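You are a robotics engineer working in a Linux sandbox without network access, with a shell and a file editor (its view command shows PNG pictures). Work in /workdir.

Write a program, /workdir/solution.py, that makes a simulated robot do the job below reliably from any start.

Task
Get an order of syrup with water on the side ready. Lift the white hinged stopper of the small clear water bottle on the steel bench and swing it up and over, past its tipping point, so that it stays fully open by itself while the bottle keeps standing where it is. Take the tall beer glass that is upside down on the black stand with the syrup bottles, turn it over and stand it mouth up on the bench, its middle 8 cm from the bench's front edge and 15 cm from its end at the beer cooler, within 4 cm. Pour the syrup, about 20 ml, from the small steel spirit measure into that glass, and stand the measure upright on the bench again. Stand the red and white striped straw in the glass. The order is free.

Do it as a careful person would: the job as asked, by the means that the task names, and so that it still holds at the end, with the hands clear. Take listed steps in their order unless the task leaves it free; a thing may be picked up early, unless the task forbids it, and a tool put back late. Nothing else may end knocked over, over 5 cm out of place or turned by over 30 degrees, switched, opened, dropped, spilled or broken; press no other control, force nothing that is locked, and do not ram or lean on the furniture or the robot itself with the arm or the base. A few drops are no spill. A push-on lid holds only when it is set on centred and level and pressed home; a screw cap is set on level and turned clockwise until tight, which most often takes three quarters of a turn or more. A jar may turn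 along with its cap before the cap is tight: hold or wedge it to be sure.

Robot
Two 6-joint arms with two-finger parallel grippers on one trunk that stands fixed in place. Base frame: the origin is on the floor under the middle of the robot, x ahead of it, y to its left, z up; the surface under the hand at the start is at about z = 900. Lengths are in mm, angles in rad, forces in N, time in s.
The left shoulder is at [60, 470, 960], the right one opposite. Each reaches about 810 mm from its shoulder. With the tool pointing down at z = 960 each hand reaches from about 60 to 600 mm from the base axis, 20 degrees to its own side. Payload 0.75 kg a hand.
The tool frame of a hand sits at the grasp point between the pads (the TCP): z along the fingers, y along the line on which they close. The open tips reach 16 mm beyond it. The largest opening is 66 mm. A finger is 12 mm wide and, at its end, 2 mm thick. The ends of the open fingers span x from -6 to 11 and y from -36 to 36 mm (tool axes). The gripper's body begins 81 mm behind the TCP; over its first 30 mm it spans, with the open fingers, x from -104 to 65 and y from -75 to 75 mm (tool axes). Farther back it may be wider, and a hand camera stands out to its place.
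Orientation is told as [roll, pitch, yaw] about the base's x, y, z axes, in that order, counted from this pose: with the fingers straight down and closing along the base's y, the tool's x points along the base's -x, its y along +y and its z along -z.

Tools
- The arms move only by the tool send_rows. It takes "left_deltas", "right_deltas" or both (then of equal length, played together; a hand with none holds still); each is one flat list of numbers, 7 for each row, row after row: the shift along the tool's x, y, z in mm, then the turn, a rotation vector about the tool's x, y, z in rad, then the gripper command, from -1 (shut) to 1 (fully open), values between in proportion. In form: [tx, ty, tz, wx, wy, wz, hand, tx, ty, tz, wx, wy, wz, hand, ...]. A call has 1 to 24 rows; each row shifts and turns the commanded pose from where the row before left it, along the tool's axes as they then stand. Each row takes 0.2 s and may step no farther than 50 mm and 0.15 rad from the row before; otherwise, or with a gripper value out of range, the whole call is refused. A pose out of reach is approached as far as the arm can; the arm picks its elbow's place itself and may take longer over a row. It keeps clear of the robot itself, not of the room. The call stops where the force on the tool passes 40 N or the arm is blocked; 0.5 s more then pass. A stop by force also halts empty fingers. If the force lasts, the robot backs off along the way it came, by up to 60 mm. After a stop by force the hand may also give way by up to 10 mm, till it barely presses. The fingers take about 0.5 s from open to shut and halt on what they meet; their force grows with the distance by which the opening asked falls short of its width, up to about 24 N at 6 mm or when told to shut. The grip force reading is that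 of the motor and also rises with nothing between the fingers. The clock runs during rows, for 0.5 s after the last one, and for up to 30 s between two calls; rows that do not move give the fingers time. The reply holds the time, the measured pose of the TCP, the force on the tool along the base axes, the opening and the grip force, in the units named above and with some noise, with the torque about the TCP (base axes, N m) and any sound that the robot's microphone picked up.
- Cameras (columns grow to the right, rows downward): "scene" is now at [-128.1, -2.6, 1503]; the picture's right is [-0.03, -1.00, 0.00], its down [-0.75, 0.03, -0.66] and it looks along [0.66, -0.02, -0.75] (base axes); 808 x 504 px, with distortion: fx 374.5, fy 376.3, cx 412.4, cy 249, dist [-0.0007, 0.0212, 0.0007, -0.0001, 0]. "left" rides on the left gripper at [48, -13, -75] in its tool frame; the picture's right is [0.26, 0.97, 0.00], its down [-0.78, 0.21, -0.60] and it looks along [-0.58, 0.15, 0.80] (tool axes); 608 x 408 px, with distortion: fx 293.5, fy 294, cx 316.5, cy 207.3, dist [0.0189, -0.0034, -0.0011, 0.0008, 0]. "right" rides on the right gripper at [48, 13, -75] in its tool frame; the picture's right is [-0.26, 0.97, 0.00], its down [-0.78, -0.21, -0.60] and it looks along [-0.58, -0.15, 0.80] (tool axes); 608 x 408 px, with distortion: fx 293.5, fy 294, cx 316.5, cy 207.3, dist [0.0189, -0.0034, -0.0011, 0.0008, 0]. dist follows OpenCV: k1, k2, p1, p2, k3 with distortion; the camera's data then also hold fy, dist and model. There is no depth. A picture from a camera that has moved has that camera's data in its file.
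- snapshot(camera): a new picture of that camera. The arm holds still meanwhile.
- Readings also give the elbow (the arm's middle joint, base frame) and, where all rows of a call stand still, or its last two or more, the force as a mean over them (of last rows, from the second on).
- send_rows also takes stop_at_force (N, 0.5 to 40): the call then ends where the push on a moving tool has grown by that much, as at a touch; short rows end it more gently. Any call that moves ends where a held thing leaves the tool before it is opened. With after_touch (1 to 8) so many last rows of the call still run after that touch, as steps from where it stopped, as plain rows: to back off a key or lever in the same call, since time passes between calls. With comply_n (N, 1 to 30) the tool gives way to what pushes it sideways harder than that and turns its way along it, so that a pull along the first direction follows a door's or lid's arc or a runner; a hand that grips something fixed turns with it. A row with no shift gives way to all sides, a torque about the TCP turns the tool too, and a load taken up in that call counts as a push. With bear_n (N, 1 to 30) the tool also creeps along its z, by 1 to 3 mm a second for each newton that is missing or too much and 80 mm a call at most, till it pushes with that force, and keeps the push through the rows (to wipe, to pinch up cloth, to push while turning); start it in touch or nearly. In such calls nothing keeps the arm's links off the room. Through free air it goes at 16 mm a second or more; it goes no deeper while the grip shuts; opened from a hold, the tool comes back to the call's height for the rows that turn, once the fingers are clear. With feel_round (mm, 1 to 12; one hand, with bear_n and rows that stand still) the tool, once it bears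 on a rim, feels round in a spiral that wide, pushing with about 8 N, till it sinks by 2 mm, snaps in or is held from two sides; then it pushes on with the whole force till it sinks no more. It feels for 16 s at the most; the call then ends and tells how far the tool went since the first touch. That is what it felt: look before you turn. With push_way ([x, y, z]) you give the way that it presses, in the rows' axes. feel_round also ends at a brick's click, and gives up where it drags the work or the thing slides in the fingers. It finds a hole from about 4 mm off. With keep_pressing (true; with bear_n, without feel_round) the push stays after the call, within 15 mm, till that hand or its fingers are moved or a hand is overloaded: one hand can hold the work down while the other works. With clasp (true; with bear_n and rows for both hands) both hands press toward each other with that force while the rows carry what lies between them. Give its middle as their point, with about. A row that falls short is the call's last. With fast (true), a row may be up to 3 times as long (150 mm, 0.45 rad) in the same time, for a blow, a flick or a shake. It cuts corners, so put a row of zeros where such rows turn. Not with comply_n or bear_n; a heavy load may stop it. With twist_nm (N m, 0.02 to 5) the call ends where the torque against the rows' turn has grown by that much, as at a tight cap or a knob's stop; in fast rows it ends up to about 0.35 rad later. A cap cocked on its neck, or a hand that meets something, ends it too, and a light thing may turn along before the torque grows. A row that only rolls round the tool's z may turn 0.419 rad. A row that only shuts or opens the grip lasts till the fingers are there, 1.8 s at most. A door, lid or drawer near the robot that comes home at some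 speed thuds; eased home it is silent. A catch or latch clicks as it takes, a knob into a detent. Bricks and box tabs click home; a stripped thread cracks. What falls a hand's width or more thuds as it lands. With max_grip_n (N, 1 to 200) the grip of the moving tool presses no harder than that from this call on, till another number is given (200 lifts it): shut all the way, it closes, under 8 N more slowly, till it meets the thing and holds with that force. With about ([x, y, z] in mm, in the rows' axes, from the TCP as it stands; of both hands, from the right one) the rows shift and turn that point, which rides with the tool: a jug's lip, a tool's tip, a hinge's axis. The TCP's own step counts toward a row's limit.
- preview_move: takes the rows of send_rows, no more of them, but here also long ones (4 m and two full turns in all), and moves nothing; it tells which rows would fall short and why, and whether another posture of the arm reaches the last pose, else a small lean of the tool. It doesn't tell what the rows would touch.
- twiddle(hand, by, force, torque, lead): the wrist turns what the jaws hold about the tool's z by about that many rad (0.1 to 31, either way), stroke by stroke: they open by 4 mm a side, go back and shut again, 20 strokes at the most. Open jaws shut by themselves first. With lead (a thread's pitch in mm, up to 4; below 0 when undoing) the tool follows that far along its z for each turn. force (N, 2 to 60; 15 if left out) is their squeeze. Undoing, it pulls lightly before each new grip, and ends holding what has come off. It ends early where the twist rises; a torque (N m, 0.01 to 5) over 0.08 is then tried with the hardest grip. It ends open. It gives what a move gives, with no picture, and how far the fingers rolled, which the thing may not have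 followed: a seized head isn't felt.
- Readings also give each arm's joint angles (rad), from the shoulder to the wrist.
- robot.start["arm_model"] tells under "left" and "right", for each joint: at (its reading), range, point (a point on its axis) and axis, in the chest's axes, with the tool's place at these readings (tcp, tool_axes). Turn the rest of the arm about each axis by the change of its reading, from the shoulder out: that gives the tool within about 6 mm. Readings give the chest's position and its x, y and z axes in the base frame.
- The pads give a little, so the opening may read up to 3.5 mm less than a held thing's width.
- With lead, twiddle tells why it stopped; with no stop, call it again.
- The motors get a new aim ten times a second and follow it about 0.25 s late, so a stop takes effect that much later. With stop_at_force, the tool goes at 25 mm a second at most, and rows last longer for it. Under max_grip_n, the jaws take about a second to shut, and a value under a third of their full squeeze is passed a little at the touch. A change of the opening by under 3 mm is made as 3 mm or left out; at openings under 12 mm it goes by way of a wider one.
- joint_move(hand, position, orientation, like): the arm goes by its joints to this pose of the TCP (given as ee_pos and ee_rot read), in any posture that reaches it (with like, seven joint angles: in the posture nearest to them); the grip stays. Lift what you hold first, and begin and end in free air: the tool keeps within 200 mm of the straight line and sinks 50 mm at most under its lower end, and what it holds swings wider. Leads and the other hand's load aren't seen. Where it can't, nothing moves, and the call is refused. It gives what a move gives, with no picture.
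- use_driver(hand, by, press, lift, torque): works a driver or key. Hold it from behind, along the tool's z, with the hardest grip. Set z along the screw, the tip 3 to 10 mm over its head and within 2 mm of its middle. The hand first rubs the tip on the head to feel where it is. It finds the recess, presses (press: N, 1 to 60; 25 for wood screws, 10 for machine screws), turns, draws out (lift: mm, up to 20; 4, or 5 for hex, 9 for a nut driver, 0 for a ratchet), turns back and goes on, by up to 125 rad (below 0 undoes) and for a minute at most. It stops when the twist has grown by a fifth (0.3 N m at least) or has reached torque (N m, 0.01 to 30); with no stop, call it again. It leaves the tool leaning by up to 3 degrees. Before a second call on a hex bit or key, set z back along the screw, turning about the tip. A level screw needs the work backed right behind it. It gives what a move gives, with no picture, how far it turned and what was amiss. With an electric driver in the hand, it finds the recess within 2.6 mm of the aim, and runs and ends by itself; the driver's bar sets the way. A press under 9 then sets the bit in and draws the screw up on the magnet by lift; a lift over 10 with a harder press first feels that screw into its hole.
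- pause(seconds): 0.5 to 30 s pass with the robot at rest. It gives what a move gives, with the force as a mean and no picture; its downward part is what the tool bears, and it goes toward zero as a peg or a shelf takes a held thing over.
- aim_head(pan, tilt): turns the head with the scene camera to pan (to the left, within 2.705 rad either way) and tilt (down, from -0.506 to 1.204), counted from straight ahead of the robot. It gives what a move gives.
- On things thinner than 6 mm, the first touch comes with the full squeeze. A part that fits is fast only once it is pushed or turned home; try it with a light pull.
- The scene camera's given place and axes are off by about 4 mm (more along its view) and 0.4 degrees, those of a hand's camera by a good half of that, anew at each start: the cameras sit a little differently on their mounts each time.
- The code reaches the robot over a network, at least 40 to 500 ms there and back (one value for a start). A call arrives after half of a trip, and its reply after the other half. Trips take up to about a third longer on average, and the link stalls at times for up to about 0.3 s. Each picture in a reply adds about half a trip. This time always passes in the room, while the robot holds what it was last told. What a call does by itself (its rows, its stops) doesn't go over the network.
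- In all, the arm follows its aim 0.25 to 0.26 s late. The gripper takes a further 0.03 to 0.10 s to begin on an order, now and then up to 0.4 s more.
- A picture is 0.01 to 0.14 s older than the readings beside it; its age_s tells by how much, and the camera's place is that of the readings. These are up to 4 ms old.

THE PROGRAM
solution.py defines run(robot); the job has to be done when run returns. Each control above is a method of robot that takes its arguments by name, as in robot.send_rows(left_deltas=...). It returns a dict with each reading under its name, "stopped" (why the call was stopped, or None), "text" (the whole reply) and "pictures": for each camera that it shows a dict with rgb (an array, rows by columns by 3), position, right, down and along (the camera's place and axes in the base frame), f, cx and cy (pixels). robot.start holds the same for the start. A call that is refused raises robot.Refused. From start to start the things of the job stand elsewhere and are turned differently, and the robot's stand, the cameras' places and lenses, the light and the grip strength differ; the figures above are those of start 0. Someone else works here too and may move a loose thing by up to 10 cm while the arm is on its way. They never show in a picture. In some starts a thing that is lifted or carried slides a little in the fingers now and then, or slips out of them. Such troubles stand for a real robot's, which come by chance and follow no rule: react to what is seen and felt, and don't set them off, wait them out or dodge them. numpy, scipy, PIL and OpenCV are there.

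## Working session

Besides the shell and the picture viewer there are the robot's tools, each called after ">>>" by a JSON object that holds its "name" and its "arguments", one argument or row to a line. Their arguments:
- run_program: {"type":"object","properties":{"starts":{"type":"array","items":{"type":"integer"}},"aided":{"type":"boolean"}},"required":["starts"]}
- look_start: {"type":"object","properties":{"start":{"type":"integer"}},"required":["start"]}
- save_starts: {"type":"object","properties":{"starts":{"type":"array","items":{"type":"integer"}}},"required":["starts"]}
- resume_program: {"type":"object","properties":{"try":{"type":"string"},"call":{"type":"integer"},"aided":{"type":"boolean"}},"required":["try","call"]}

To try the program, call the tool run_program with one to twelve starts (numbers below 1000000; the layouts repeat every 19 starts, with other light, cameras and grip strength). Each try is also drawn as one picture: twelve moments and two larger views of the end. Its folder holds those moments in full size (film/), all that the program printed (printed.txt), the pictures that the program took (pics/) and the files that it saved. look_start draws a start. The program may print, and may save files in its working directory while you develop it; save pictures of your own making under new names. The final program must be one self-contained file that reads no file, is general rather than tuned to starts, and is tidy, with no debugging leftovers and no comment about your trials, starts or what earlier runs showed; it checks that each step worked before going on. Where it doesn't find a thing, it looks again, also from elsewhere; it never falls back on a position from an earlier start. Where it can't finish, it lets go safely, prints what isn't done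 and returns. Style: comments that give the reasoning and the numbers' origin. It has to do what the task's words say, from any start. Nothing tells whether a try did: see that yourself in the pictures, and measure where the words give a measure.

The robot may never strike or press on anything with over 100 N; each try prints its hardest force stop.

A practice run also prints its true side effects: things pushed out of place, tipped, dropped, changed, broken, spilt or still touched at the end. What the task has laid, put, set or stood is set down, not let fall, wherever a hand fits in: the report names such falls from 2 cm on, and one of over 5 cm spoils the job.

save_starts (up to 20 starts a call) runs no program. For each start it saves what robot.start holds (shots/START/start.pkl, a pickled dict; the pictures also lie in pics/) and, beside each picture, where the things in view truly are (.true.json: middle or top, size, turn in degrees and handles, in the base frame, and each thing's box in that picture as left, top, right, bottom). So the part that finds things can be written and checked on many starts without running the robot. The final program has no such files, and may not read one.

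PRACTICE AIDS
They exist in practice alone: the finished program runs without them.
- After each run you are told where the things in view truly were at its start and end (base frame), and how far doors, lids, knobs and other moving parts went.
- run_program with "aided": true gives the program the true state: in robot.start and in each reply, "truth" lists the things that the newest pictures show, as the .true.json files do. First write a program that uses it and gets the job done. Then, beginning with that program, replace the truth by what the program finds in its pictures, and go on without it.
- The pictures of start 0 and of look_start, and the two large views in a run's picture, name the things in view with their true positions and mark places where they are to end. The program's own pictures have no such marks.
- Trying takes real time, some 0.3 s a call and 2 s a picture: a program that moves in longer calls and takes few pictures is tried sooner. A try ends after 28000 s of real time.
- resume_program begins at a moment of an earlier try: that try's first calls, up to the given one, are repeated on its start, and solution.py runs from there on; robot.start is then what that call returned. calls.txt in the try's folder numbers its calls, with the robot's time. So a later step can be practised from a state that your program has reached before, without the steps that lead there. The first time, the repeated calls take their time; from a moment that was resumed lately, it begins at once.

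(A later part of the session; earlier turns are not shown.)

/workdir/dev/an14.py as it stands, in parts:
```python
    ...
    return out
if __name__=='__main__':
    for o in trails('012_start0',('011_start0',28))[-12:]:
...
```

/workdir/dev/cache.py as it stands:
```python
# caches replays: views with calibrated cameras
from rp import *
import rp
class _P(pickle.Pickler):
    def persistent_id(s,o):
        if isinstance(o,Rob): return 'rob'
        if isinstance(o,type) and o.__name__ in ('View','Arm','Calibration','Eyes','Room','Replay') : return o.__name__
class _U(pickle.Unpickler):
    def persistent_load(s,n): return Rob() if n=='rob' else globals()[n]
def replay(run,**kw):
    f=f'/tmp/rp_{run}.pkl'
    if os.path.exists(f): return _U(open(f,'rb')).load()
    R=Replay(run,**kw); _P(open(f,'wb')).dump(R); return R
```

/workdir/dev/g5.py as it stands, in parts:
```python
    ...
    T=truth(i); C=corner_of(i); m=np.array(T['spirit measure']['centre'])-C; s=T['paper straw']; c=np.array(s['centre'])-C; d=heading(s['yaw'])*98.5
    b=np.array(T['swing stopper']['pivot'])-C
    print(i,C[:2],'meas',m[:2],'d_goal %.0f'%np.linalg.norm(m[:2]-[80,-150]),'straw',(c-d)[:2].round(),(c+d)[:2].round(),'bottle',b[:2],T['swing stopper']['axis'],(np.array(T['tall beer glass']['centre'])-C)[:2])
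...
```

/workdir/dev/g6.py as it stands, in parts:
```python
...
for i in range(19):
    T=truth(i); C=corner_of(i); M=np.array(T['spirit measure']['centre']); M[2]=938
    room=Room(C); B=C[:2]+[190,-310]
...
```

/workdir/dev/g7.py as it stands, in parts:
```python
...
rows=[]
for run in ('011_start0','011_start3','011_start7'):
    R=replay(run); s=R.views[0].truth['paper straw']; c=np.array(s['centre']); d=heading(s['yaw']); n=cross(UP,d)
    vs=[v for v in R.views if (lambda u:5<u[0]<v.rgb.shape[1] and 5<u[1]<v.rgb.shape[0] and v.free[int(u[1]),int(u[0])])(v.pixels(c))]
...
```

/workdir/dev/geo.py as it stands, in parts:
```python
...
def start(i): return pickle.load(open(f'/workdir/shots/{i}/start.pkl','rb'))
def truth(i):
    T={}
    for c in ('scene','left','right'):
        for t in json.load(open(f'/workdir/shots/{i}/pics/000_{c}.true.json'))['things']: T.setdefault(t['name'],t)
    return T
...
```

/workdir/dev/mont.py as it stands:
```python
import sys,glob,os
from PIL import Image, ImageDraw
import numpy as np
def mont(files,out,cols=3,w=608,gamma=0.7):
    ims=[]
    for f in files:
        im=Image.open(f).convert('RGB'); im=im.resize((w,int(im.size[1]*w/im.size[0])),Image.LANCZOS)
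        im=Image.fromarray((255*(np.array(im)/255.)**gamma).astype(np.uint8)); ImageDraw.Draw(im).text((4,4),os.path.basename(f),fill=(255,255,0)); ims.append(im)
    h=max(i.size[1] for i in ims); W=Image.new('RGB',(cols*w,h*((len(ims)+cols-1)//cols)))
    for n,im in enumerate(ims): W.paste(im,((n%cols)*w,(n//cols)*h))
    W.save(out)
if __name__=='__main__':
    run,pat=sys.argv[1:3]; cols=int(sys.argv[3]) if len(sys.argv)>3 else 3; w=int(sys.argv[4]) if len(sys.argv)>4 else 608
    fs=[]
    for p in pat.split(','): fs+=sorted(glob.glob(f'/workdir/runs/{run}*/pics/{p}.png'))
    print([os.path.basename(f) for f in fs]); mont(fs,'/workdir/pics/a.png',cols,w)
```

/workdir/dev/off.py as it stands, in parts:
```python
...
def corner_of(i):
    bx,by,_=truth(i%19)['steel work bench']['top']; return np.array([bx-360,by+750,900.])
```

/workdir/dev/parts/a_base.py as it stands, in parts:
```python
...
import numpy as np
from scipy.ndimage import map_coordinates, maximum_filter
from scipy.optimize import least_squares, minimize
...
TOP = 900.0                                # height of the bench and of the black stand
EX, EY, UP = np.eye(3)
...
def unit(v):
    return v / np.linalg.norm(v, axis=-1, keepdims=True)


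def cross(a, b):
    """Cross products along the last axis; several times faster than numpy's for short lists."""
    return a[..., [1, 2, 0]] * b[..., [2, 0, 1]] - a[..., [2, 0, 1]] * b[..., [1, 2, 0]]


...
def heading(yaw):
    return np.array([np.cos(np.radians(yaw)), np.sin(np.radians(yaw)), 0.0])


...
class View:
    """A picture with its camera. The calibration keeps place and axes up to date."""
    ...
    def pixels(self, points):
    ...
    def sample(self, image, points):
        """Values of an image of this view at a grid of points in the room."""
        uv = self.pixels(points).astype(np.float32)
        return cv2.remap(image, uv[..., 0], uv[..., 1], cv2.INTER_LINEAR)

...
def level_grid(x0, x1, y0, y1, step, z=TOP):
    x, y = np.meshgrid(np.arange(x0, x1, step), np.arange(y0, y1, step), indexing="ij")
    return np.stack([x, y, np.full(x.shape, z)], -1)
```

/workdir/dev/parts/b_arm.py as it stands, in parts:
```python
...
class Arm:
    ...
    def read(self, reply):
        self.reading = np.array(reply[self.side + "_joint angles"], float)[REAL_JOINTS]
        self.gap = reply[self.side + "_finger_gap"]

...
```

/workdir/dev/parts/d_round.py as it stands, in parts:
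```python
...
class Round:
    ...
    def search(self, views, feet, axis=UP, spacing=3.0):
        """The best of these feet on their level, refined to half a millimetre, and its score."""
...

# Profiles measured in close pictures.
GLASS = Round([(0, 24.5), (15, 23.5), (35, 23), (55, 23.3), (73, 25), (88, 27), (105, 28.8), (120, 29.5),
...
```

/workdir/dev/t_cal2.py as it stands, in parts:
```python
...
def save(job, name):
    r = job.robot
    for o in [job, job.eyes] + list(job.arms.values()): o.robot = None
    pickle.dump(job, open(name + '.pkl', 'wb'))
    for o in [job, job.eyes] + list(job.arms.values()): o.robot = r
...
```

View /workdir/pics/a.png

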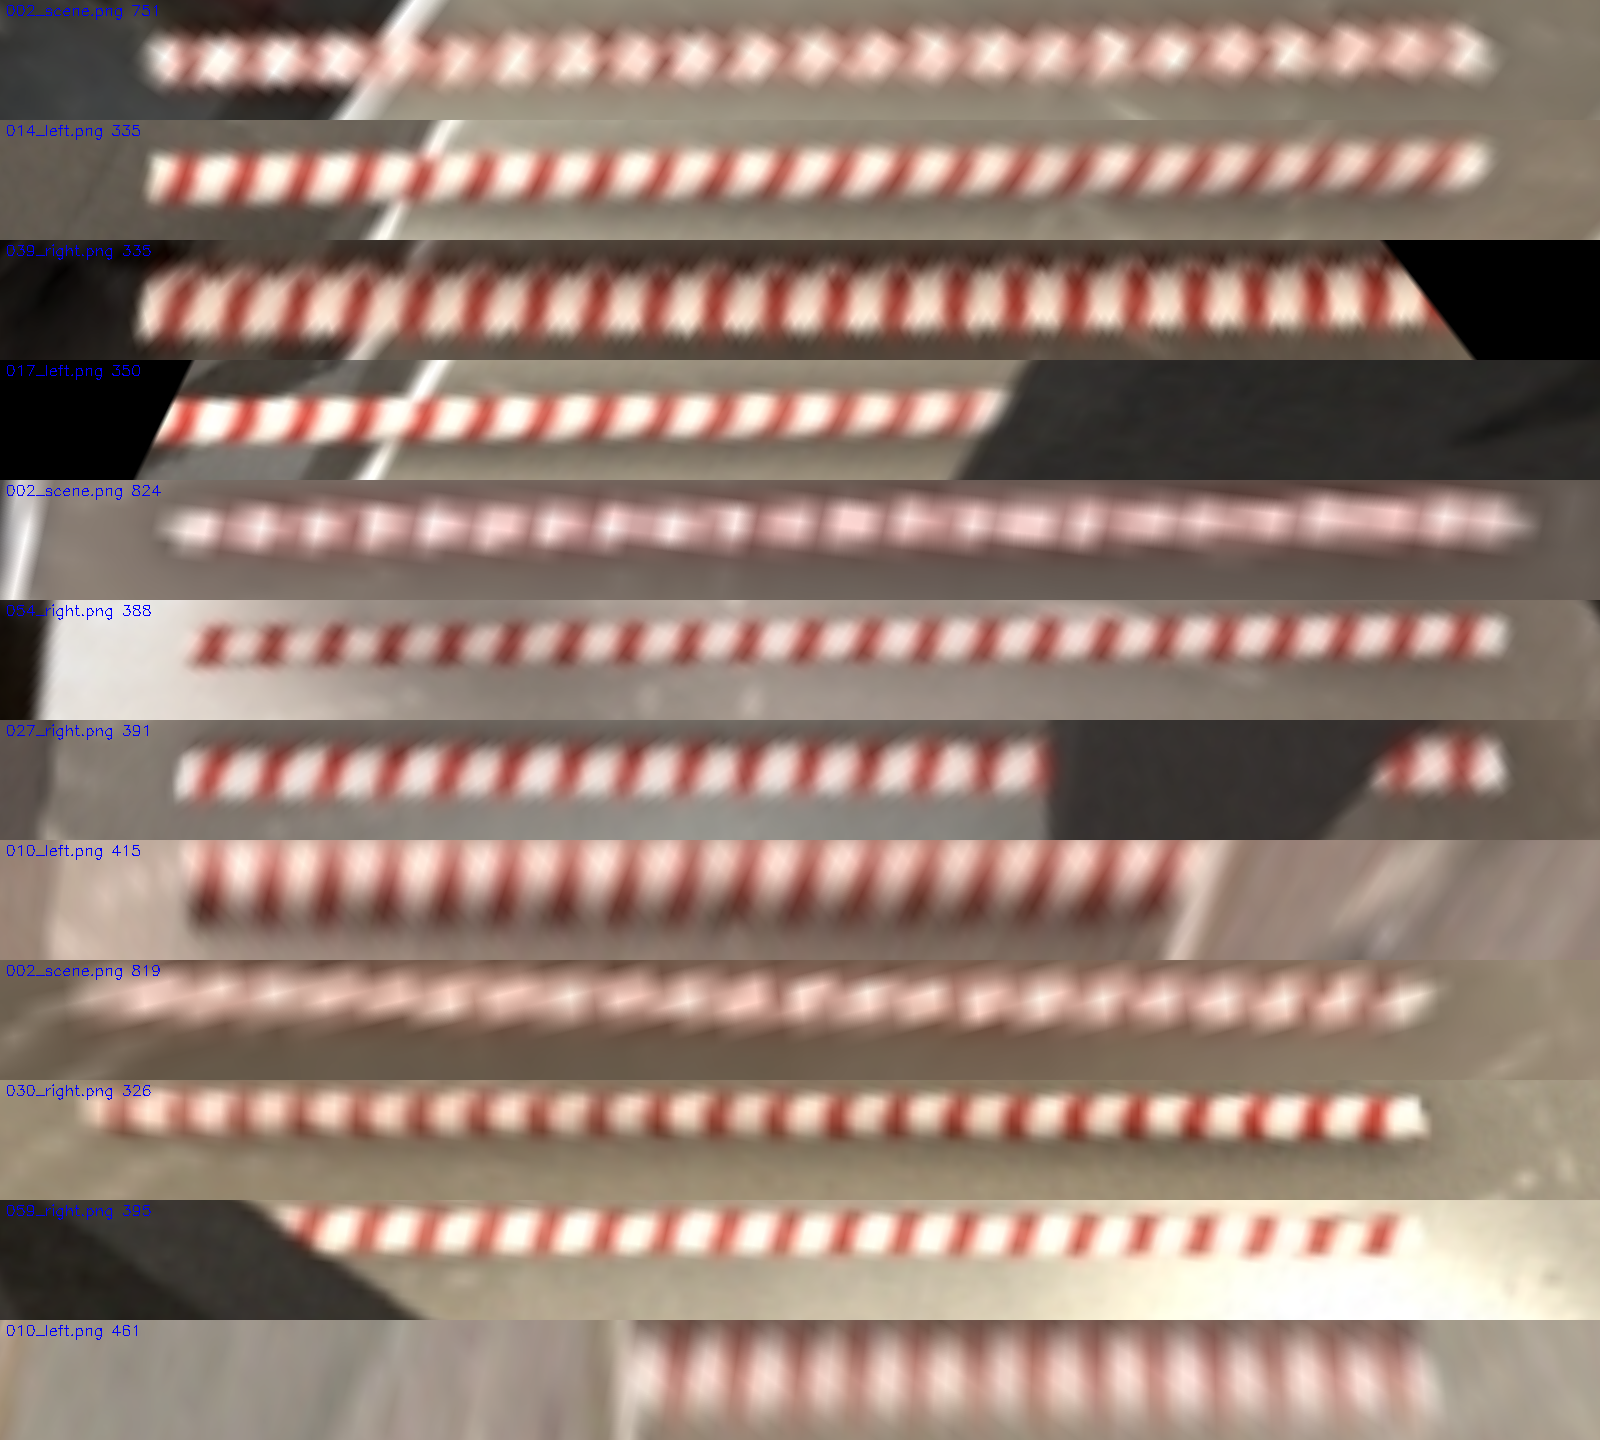

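```bash
cd /workdir/dev; cat > parts/d_straw.py <<'E'


STRAW_LENGTH, STRAW_RADIUS = 197.0, 3.0


def redness(view):
    rgb = np.log(view.rgb.astype(np.float32) + 10)
    return rgb[..., 0] - rgb[..., 1]


def pinkness(ridge, red):
    """From 0 to 1. The stripes blur to a ridge of 0.1 to 0.3; what is plain red has 0.7 and more."""
    return np.clip(np.tanh(ridge / 0.1), 0, 1) * np.clip(4 - 6 * red, 0, 1)


def straw_scores(views, middles, ways):
    """How much of each of these straight straws shows as a thin pink line (0 to 1)."""
    points = middles[:, None] + np.arange(-97.5, 98, 3)[:, None] * ways[:, None]
    total = count = 0
    for view in views:
        if "red" not in view.fields:
            view.fields["red"] = cv2.GaussianBlur(redness(view), (0, 0), 0.7)
        aside = unit(cross(middles - view.place, ways))[:, None]
        # Three steps along are one stripe; three steps across are the straw's width.
        red = [uniform_filter1d(view.sample(view.fields["red"], points + k * aside), 3) for k in (-8, -2, 0, 2, 8)]
        seen, middle = view.sample(view.free, points), sum(red[1:4]) / 3
        total += (pinkness(middle - np.maximum(red[0], red[4]), middle) * seen).mean(1)
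        count += 0.3 + 0.7 * seen.mean(1)  # what is hidden counts a little against a guess
    return total / count


def fit_straw(views, place, starts, steps):
    """Refines the best of the starts; place turns a list of such values into middles and ways."""
    starts = np.array(starts, float)
    first = starts[straw_scores(views, *place(starts)).argmax()]
    fit = minimize(lambda values: -straw_scores(views, *place(values[None]))[0], first, method="Nelder-Mead",
                   options={"initial_simplex": np.vstack([first, first + np.diag(steps)]), "xatol": 0.05})
    middles, ways = place(fit.x[None])
    return middles[0], ways[0], -fit.fun


def find_lying_straw(views, corner):
    """The middle and direction of the straw on the bench (it may overhang), and the match's score."""
    grid = level_grid(corner[0] - 100, corner[0] + 450, corner[1] - 900, corner[1] + 100, 2.0, TOP + STRAW_RADIUS)
    pink = 0
    for view in views:
        red = cv2.GaussianBlur(view.sample(redness(view), grid), (0, 0), 1.0)
        pink += pinkness(red - cv2.morphologyEx(red, cv2.MORPH_OPEN, np.ones((9, 9))), red) * view.sample(view.free, grid)
    starts = []
    for yaw in np.arange(0, 180, 1.5):
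        reach = np.rint(49 * heading(yaw)[1::-1]).astype(int)
        line = cv2.line(np.zeros((99, 99), np.float32), (49 - reach).tolist(), (49 + reach).tolist(), 1.0)
        match = cv2.filter2D(pink, -1, line, borderType=cv2.BORDER_CONSTANT)[45:, :-45]
        starts.append([*grid[45:, :-45][np.unravel_index(match.argmax(), match.shape)][:2], yaw])

    def place(values):
        return (np.c_[values[:, :2], np.full(len(values), TOP + STRAW_RADIUS)],
                np.array([heading(yaw) for yaw in values[:, 2]]))

    return fit_straw(views, place, starts, [3, 3, 1])
E
sed -i 's/from scipy.ndimage import map_coordinates, maximum_filter/from scipy.ndimage import maximum_filter, uniform_filter1d/' parts/a_base.py
cat > g8.py <<'E'
from cache import *
def rep(tag,vs,C,s):
    t=time.time(); m,w,sc=find_lying_straw(vs,C); d=heading(s['yaw']); e=m-s['centre']
    print(tag,'along %.1f across %.1f yaw %.1f score %.2f t %.1f'%(e@d,e@cross(UP,d),np.degrees(np.arcsin(cross(d,w)[2]*np.sign(d@w))),sc,time.time()-t), e[:2])
for run in ('011_start0','011_start3','011_start7'):
    R=replay(run); C=corner_of(int(run[9:])); s=R.views[0].truth['paper straw']
    for v in R.views: v.fields={}
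    for sel in ([0],[0,9,10,11],[10],[9]): rep(f'{run} {sel}',[R.views[k] for k in sel],C,s)
for i in range(19):
    v=View('scene',start(i)['pictures']['scene']); C=corner_of(i); rep(i,[v],C,truth(i)['paper straw'])
    feet=level_grid(C[0]+10,C[0]+380,C[1]-480,C[1]-10,3).reshape(-1,3); p,s=MEASURE.search([v],feet)
    print('      measure',(p-truth(i)['spirit measure']['centre'])[:2],'%.2f %.2f'%(s,MEASURE.search([v],feet[np.linalg.norm(feet-p,axis=1)>25])[1]))
E
python3 g8.py
```

```text
011_start0 [0] along 1.4 across -1.2 yaw -0.6 score 0.75 t 0.8 [ 0.55 -1.73]
011_start0 [0, 9, 10, 11] along 0.9 across -1.2 yaw -0.5 score 0.65 t 0.9 [ 0.14 -1.53]
011_start0 [10] along 398.8 across -263.1 yaw -54.7 score 0.28 t 0.8 [ 206.34 -430.89]
011_start0 [9] along 515.7 across -328.5 yaw 17.2 score 0.41 t 0.8 [ 272.81 -547.15]
011_start3 [0] along 7.4 across -2.5 yaw -0.5 score 0.64 t 0.8 [ 7.   -3.42]
011_start3 [0, 9, 10, 11] along 6.7 across -2.5 yaw -0.5 score 0.56 t 0.9 [ 6.34 -3.34]
011_start3 [10] along 182.0 across -295.2 yaw -79.0 score 0.31 t 0.8 [ 144.69 -315.17]
011_start3 [9] along 6.0 across -2.6 yaw -0.3 score 0.82 t 0.8 [ 5.59 -3.31]
011_start7 [0] along -7.6 across -3.4 yaw 0.6 score 0.44 t 0.8 [6.66 5.01]
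011_start7 [0, 9, 10, 11] along -7.7 across -3.4 yaw 0.6 score 0.59 t 0.8 [6.71 5.02]
011_start7 [10] along -113.9 across -5.7 yaw 1.9 score 0.35 t 0.8 [109.72  31.13]
011_start7 [9] along -7.7 across -3.5 yaw 0.2 score 0.95 t 0.7 [6.68 5.11]
0 along -5.6 across -3.9 yaw -0.7 score 0.77 t 0.8 [-6.82 -0.45]
      measure [-11.6  -2. ] 0.68 0.30
1 along -0.8 across -1.6 yaw 0.3 score 0.66 t 0.8 [1.09 1.38]
      measure [-6.9 -0.3] 0.65 0.35
2 along -4.0 across -9.5 yaw 0.2 score 0.69 t 0.8 [10.16 -1.91]
      measure [7.5 1. ] 0.67 0.32
3 along 5.6 across 0.1 yaw 0.0 score 0.62 t 0.8 [ 5.54 -0.62]
      measure [ 1.  -1.6] 0.56 0.37
4 along 8.2 across -1.2 yaw -0.2 score 0.62 t 0.8 [8.32 0.51]
      measure [10.5  4.1] 0.69 0.33
5 along -1.5 across 6.9 yaw -0.1 score 0.87 t 0.8 [-0.18  7.1 ]
      measure [0.3 5.9] 0.77 0.36
6 along 18.2 across -1.3 yaw 0.9 score 0.68 t 0.8 [18.25  1.23]
      measure [7.9 1.6] 0.59 0.35
7 along -271.2 across -390.7 yaw 15.3 score 0.30 t 0.8 [176.38 441.65]
      measure [ 0.  -4.9] 0.78 0.35
8 along -0.7 across -2.7 yaw -0.1 score 0.53 t 0.8 [-1.46  2.35]
      measure [-4.2  1.4] 0.76 0.33
9 along -8.3 across -1.9 yaw -0.1 score 0.82 t 0.8 [5.26 6.67]
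      measure [4.  6.4] 0.77 0.31
10 along -7.6 across 3.5 yaw -0.8 score 0.54 t 0.8 [-2.68 -7.93]
      measure [-0.6 -3. ] 0.65 0.38
11 along -231.1 across 47.0 yaw 38.1 score 0.29 t 0.8 [-150.08  181.97]
      measure [-14.5  -0.5] 0.62 0.31
12 along -11.4 across -5.7 yaw 0.6 score 0.75 t 0.8 [12.72 -0.29]
      measure [5.9 1.1] 0.68 0.30
13 along -0.2 across 2.1 yaw -0.1 score 0.54 t 0.8 [ 1.81 -0.98]
      measure [-1.5 -4.2] 0.56 0.28
14 along -369.7 across -393.2 yaw 7.2 score 0.58 t 0.8 [247.02 479.9 ]
      measure [-2.1 -6.1] 0.69 0.31
15 along 9.6 across -9.3 yaw -0.0 score 0.60 t 0.8 [11.39  7.06]
      measure [11.4  8.4] 0.70 0.37
16 along -2.0 across 7.0 yaw -0.2 score 0.39 t 0.8 [7.04 2.02]
      measure [7.2 4.6] 0.67 0.34
17 along -0.5 across 1.6 yaw 0.3 score 0.51 t 0.8 [-0.33  1.63]
      measure [ 0.4 -0.1] 0.77 0.37
18 along 0.4 across -9.5 yaw -0.4 score 0.81 t 0.8 [0.58 9.44]
      measure [-3.   8.1] 0.52 0.22
```

```bash
cd /workdir/dev; cat > g9.py <<'E'
from cache import *
ims=[]
for i in (7,11,14,16):
    v=View('scene',start(i)['pictures']['scene']); C=corner_of(i); s=truth(i)['paper straw']
    grid = level_grid(C[0] - 100, C[0] + 450, C[1] - 900, C[1] + 100, 1.25, TOP + STRAW_RADIUS)[::-1,::-1]
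    red=v.sample(redness(v),grid); r2=cv2.GaussianBlur(red,(0,0),1.6)
    pk=pinkness(r2 - cv2.morphologyEx(r2, cv2.MORPH_OPEN, np.ones((15, 15))), r2)
    ims.append(np.hstack([v.sample(v.rgb,grid),np.dstack([(pk*255).astype(np.uint8)]*3)]))
    print(i,fit_straw([v],lambda V:(np.c_[V[:,:2],np.full(len(V),903)],np.array([heading(y) for y in V[:,2]])),[[s['centre'][0]+a,s['centre'][1]+b,s['yaw']] for a in range(-12,13,3) for b in range(-12,13,3)],[3,3,1]))
Image.fromarray(np.vstack(ims)).save('/workdir/pics/a.png')
E
python3 g9.py
```

```text
7 (array([414.74, -98.74, 903.  ]), array([-0.98, -0.22,  0.  ]), np.float64(0.3870551884174347))
11 (array([ 482.18, -154.36,  903.  ]), array([ 0.78, -0.63,  0.  ]), np.float64(0.4090447723865509))
14 (array([ 323.29, -214.91,  903.  ]), array([-0.96, -0.28,  0.  ]), np.float64(0.39685189723968506))
16 (array([ 304.05, -103.21,  903.  ]), array([-0., -1.,  0.]), np.float64(0.38654524087905884))
```

View /workdir/pics/a.png

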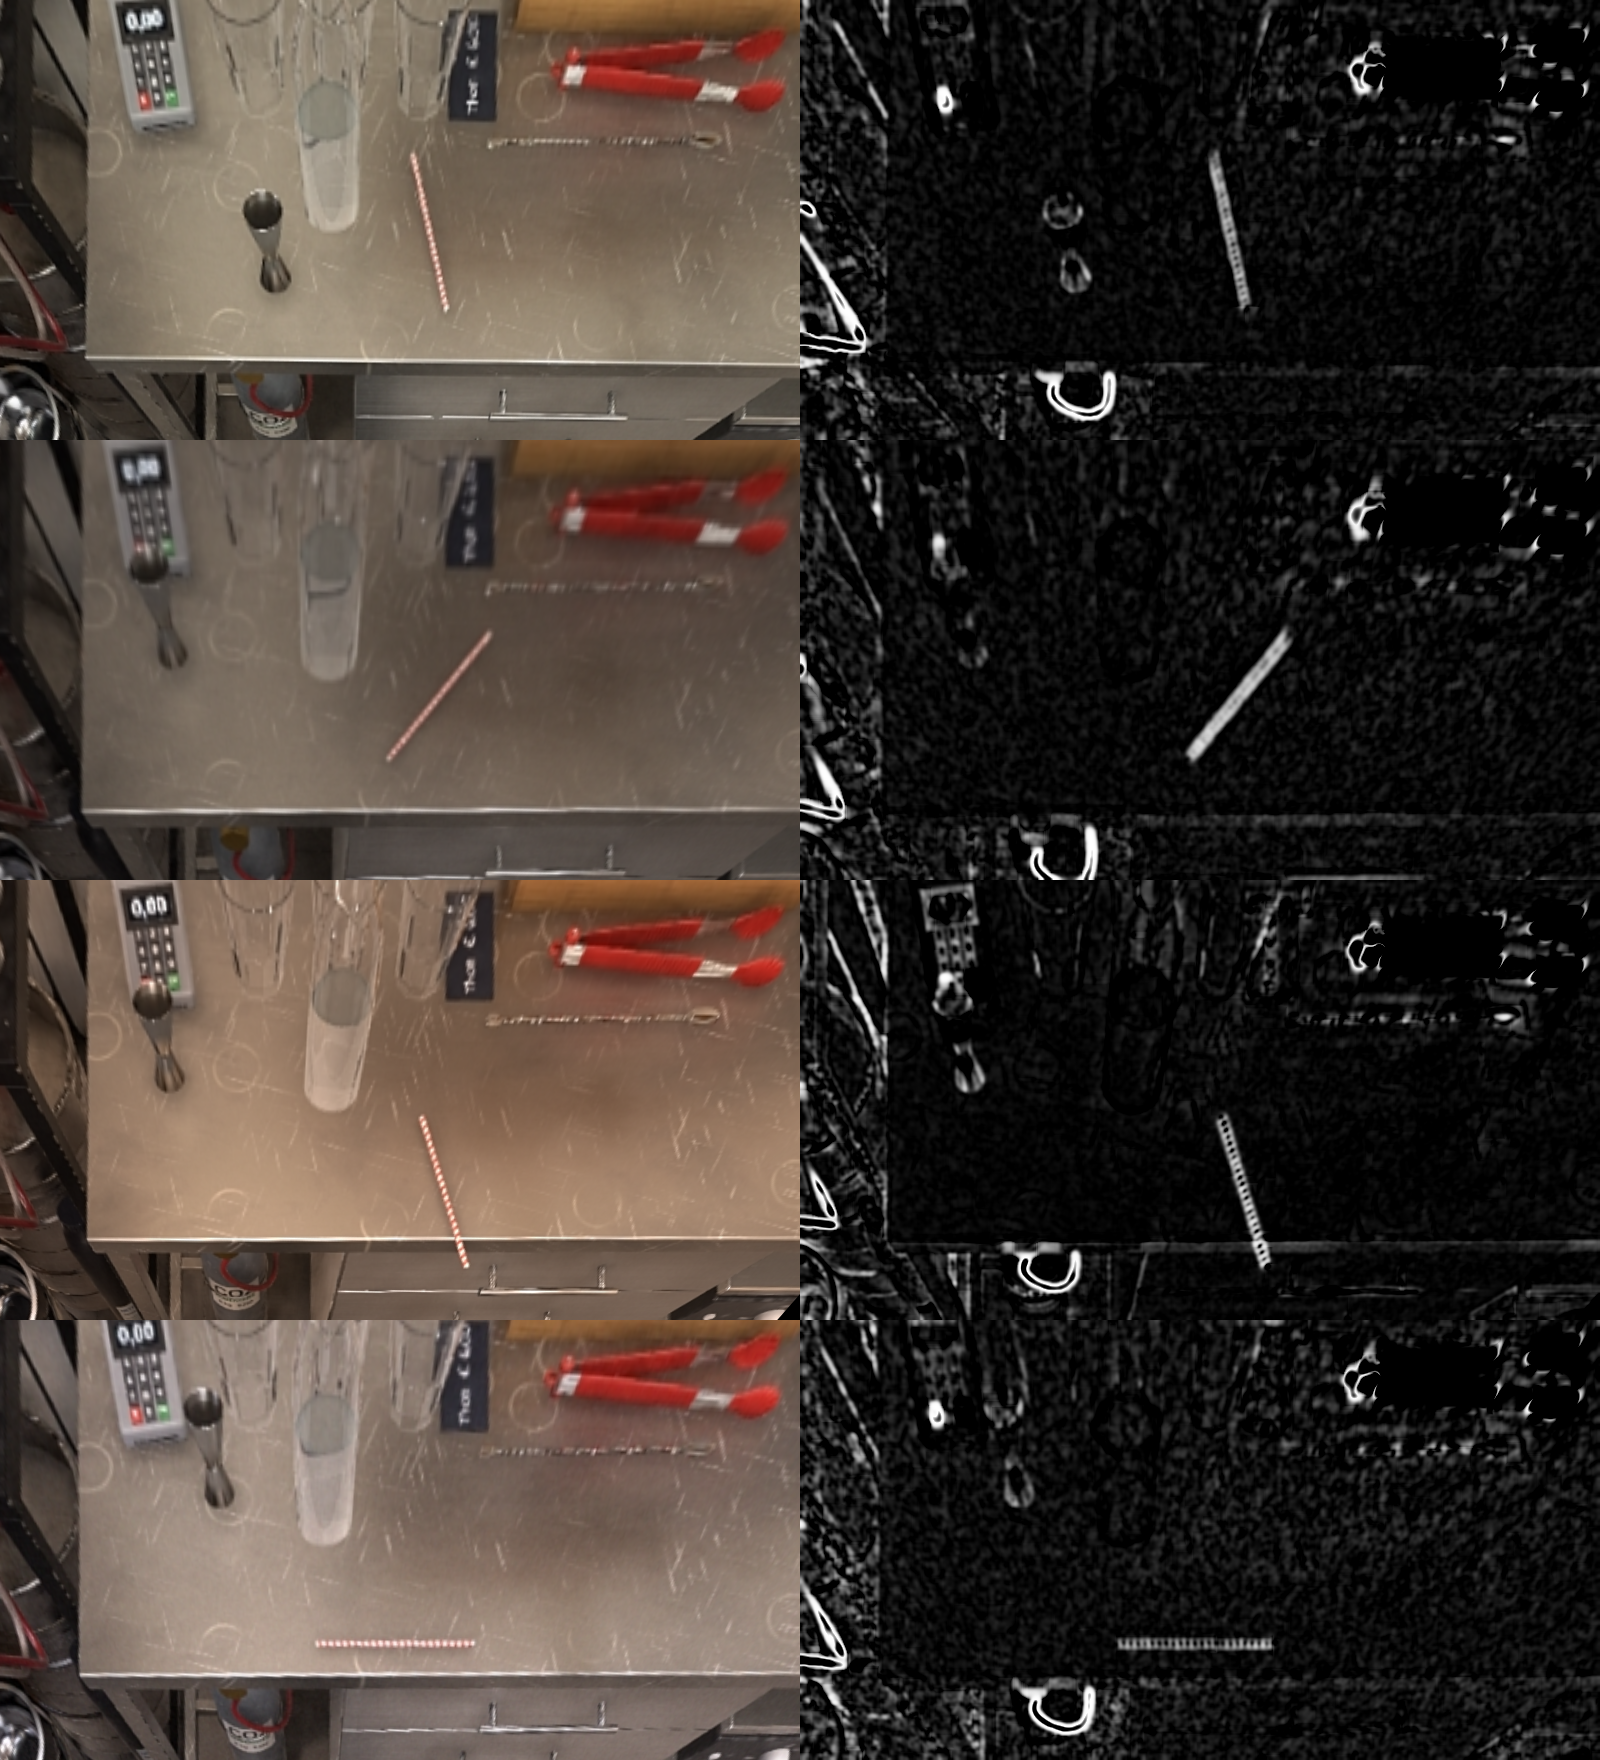

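```bash
cd /workdir/dev; python3 - <<'E'
s=open('parts/d_straw.py').read()
s=s.replace('''    rgb = np.log(view.rgb.astype(np.float32) + 10)
    return rgb[..., 0] - rgb[..., 1]
''','''    """Red beyond the picture's colour cast, as a share of its middling brightness."""
    if "red" not in view.fields:
        red, green, _ = np.moveaxis(cv2.GaussianBlur(view.rgb.astype(np.float32) + 1, (0, 0), 0.6), -1, 0)
        free = view.free > 0
        view.fields["red"] = (red / np.median((red / green)[free]) - green) / np.percentile(green[free], 70)
    return view.fields["red"]
''')
s=s.replace('''        if "red" not in view.fields:
            view.fields["red"] = cv2.GaussianBlur(redness(view), (0, 0), 0.7)
        aside''','''        aside''').replace('view.sample(view.fields["red"], points','view.sample(redness(view), points')
s=s.replace("[45:, :-45]","[50:, :-55]")
s=s.replace("np.clip(4 - 6 * red, 0, 1)","np.clip(4 - 5 * red, 0, 1)").replace("has 0.7 and more","has 0.8 and more")
open('parts/d_straw.py','w').write(s)
E
sed -i '/feet=level_grid/d;/      measure/d' g8.py; python3 g8.py
```

```text
011_start0 [0] along 1.3 across -0.9 yaw -0.7 score 0.91 t 0.8 [ 0.61 -1.43]
011_start0 [0, 9, 10, 11] along 0.9 across -0.8 yaw -0.8 score 0.71 t 0.9 [ 0.36 -1.16]
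011_start0 [10] along 517.0 across -189.4 yaw -54.7 score 0.35 t 0.8 [ 345.62 -428.59]
011_start0 [9] along 522.7 across -329.3 yaw 14.9 score 0.39 t 0.8 [ 278.43 -551.45]
011_start3 [0] along 8.5 across -2.5 yaw -0.5 score 0.87 t 0.8 [ 8.18 -3.55]
011_start3 [0, 9, 10, 11] along 7.0 across -2.5 yaw -0.5 score 0.65 t 0.9 [ 6.6 -3.3]
011_start3 [10] along 228.8 across -195.4 yaw 14.3 score 0.28 t 0.8 [ 203.29 -221.79]
011_start3 [9] along 5.8 across -2.3 yaw -0.2 score 0.81 t 0.8 [ 5.52 -2.99]
011_start7 [0] along -6.9 across -3.5 yaw 0.5 score 0.74 t 0.8 [5.94 4.96]
011_start7 [0, 9, 10, 11] along -8.4 across -3.5 yaw 0.4 score 0.70 t 0.9 [7.42 5.35]
011_start7 [10] along -113.9 across -5.7 yaw 2.0 score 0.38 t 0.8 [109.7   31.14]
011_start7 [9] along -8.3 across -3.8 yaw 0.2 score 0.95 t 0.8 [7.25 5.53]
0 along -5.8 across -3.8 yaw -0.6 score 0.93 t 0.8 [-6.93 -0.21]
1 along -0.7 across -1.5 yaw 0.3 score 0.89 t 0.8 [0.96 1.37]
2 along -4.0 across -9.7 yaw 0.1 score 0.90 t 0.8 [10.34 -1.84]
3 along 8.0 across 0.1 yaw 0.0 score 0.88 t 0.8 [ 7.93 -0.87]
4 along 8.6 across -1.3 yaw -0.1 score 0.87 t 0.8 [8.7  0.49]
5 along -1.7 across 6.9 yaw -0.3 score 0.95 t 0.8 [-0.41  7.08]
6 along 10.6 across -1.2 yaw 0.7 score 0.85 t 0.8 [10.68  0.34]
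7 along -2.6 across 4.6 yaw -0.6 score 0.78 t 0.8 [ 3.53 -3.95]
8 along 1.6 across -2.5 yaw -0.0 score 0.71 t 0.8 [-2.86  0.53]
9 along -8.0 across -1.6 yaw 0.1 score 0.97 t 0.8 [5.21 6.33]
10 along -7.0 across 3.4 yaw -0.9 score 0.77 t 0.8 [-2.61 -7.29]
11 along -7.2 across -9.1 yaw -0.1 score 0.83 t 0.8 [-11.32  -2.58]
12 along -10.5 across -5.9 yaw 0.5 score 0.91 t 0.8 [12.1   0.29]
13 along 0.5 across 2.3 yaw -0.0 score 0.75 t 0.8 [ 1.66 -1.68]
14 along -247.2 across 317.5 yaw 78.9 score 0.59 t 0.8 [ 325.16 -237.04]
15 along 9.2 across -9.5 yaw -0.1 score 0.84 t 0.8 [11.4   6.64]
16 along -2.1 across 7.3 yaw -0.2 score 0.58 t 0.8 [7.25 2.15]
17 along -0.4 across 1.6 yaw 0.3 score 0.77 t 0.8 [-0.24  1.66]
18 along 0.4 across -9.5 yaw -0.5 score 0.91 t 0.8 [0.55 9.47]
```

```bash
cd /workdir/dev; python3 - <<'E'
s=open('parts/d_straw.py').read()
s=s.replace("corner[0] + 450, corner[1] - 900","corner[0] + 390, corner[1] - 900").replace("[50:, :-55]","[50:-50, 50:-50]")
open('parts/d_straw.py','w').write(s)
E
cat > g10.py <<'E'
from cache import *
def face(v,c,half=60,res=0.4):
    d=unit(c-v.place); r=unit(cross(d,UP)); u=cross(r,d); s=np.arange(-half,half,res)
    im=v.sample(v.rgb,c+s[None,:,None]*r-s[:,None,None]*u); im=(255*(im/255.)**0.8).astype(np.uint8)
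    cv2.putText(im,f'{v.file} {np.linalg.norm(v.place-c):.0f} az{np.degrees(np.arctan2(d[1],d[0])):.0f} el{np.degrees(np.arcsin(-d[2])):.0f}',(3,12),0,.42,(255,255,0),1); return im
if __name__=='__main__':
  rows=[]
  for run in ('011_start0','011_start3','011_start7'):
    R=replay(run); c=np.array(R.views[0].truth['swing stopper']['pivot'])+[0,0,15]
    vs=[v for v in R.views if (lambda u:5<u[0]<v.rgb.shape[1] and 5<u[1]<v.rgb.shape[0] and v.free[int(u[1]),int(u[0])])(v.pixels(c+[0,0,30]))]
    ims=[face(v,c) for v in vs][:12]
    while len(ims)%6: ims.append(ims[0]*0)
    rows+=[np.hstack(ims[k:k+6]) for k in range(0,len(ims),6)]
  Image.fromarray(np.vstack(rows)).save('/workdir/pics/a.png')
E
python3 g10.py
```

```text
(no output)
```

View /workdir/pics/a.png

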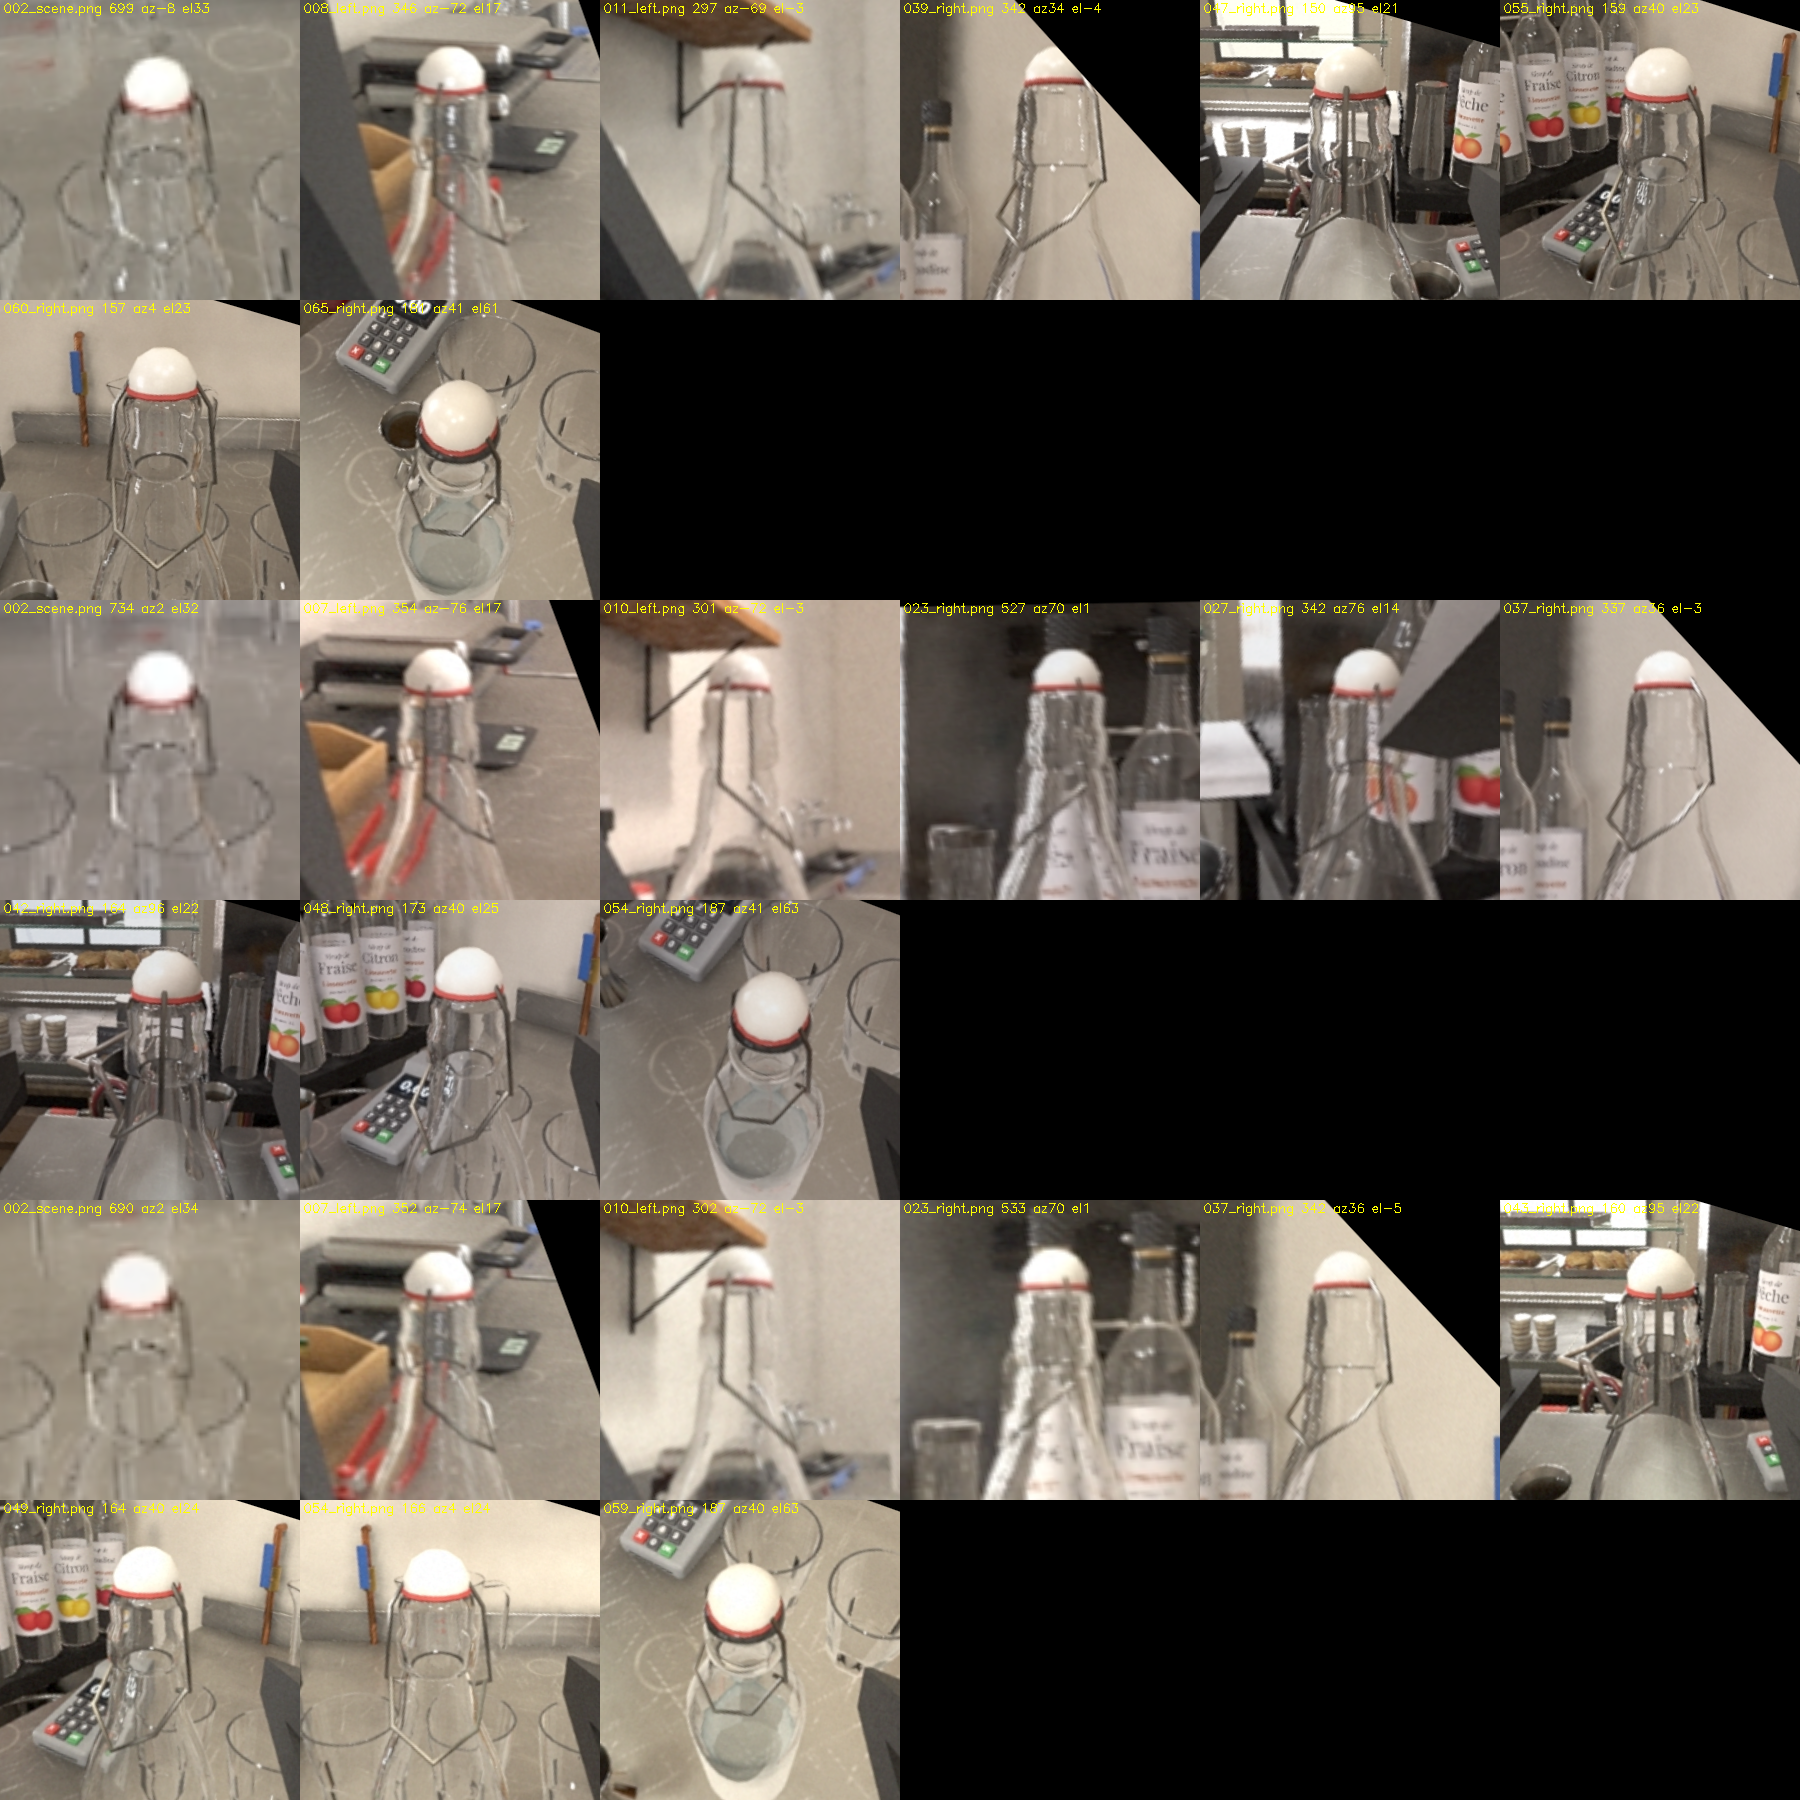

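```bash
cd /workdir/dev; ls ../runs/015_start0/pics | tail -12; python3 - <<'E'
from mont import *
import cv2
fs=sorted(glob.glob('/workdir/runs/015_start0/pics/*.png'))[-5:]
mont(fs,'/workdir/pics/a.png',3,660,0.8)
E
```

```text
078_right.json
078_right.png
085_right.json
085_right.png
092_right.json
092_right.png
099_right.json
099_right.png
103_right.json
103_right.png
104_scene.json
104_scene.png
```

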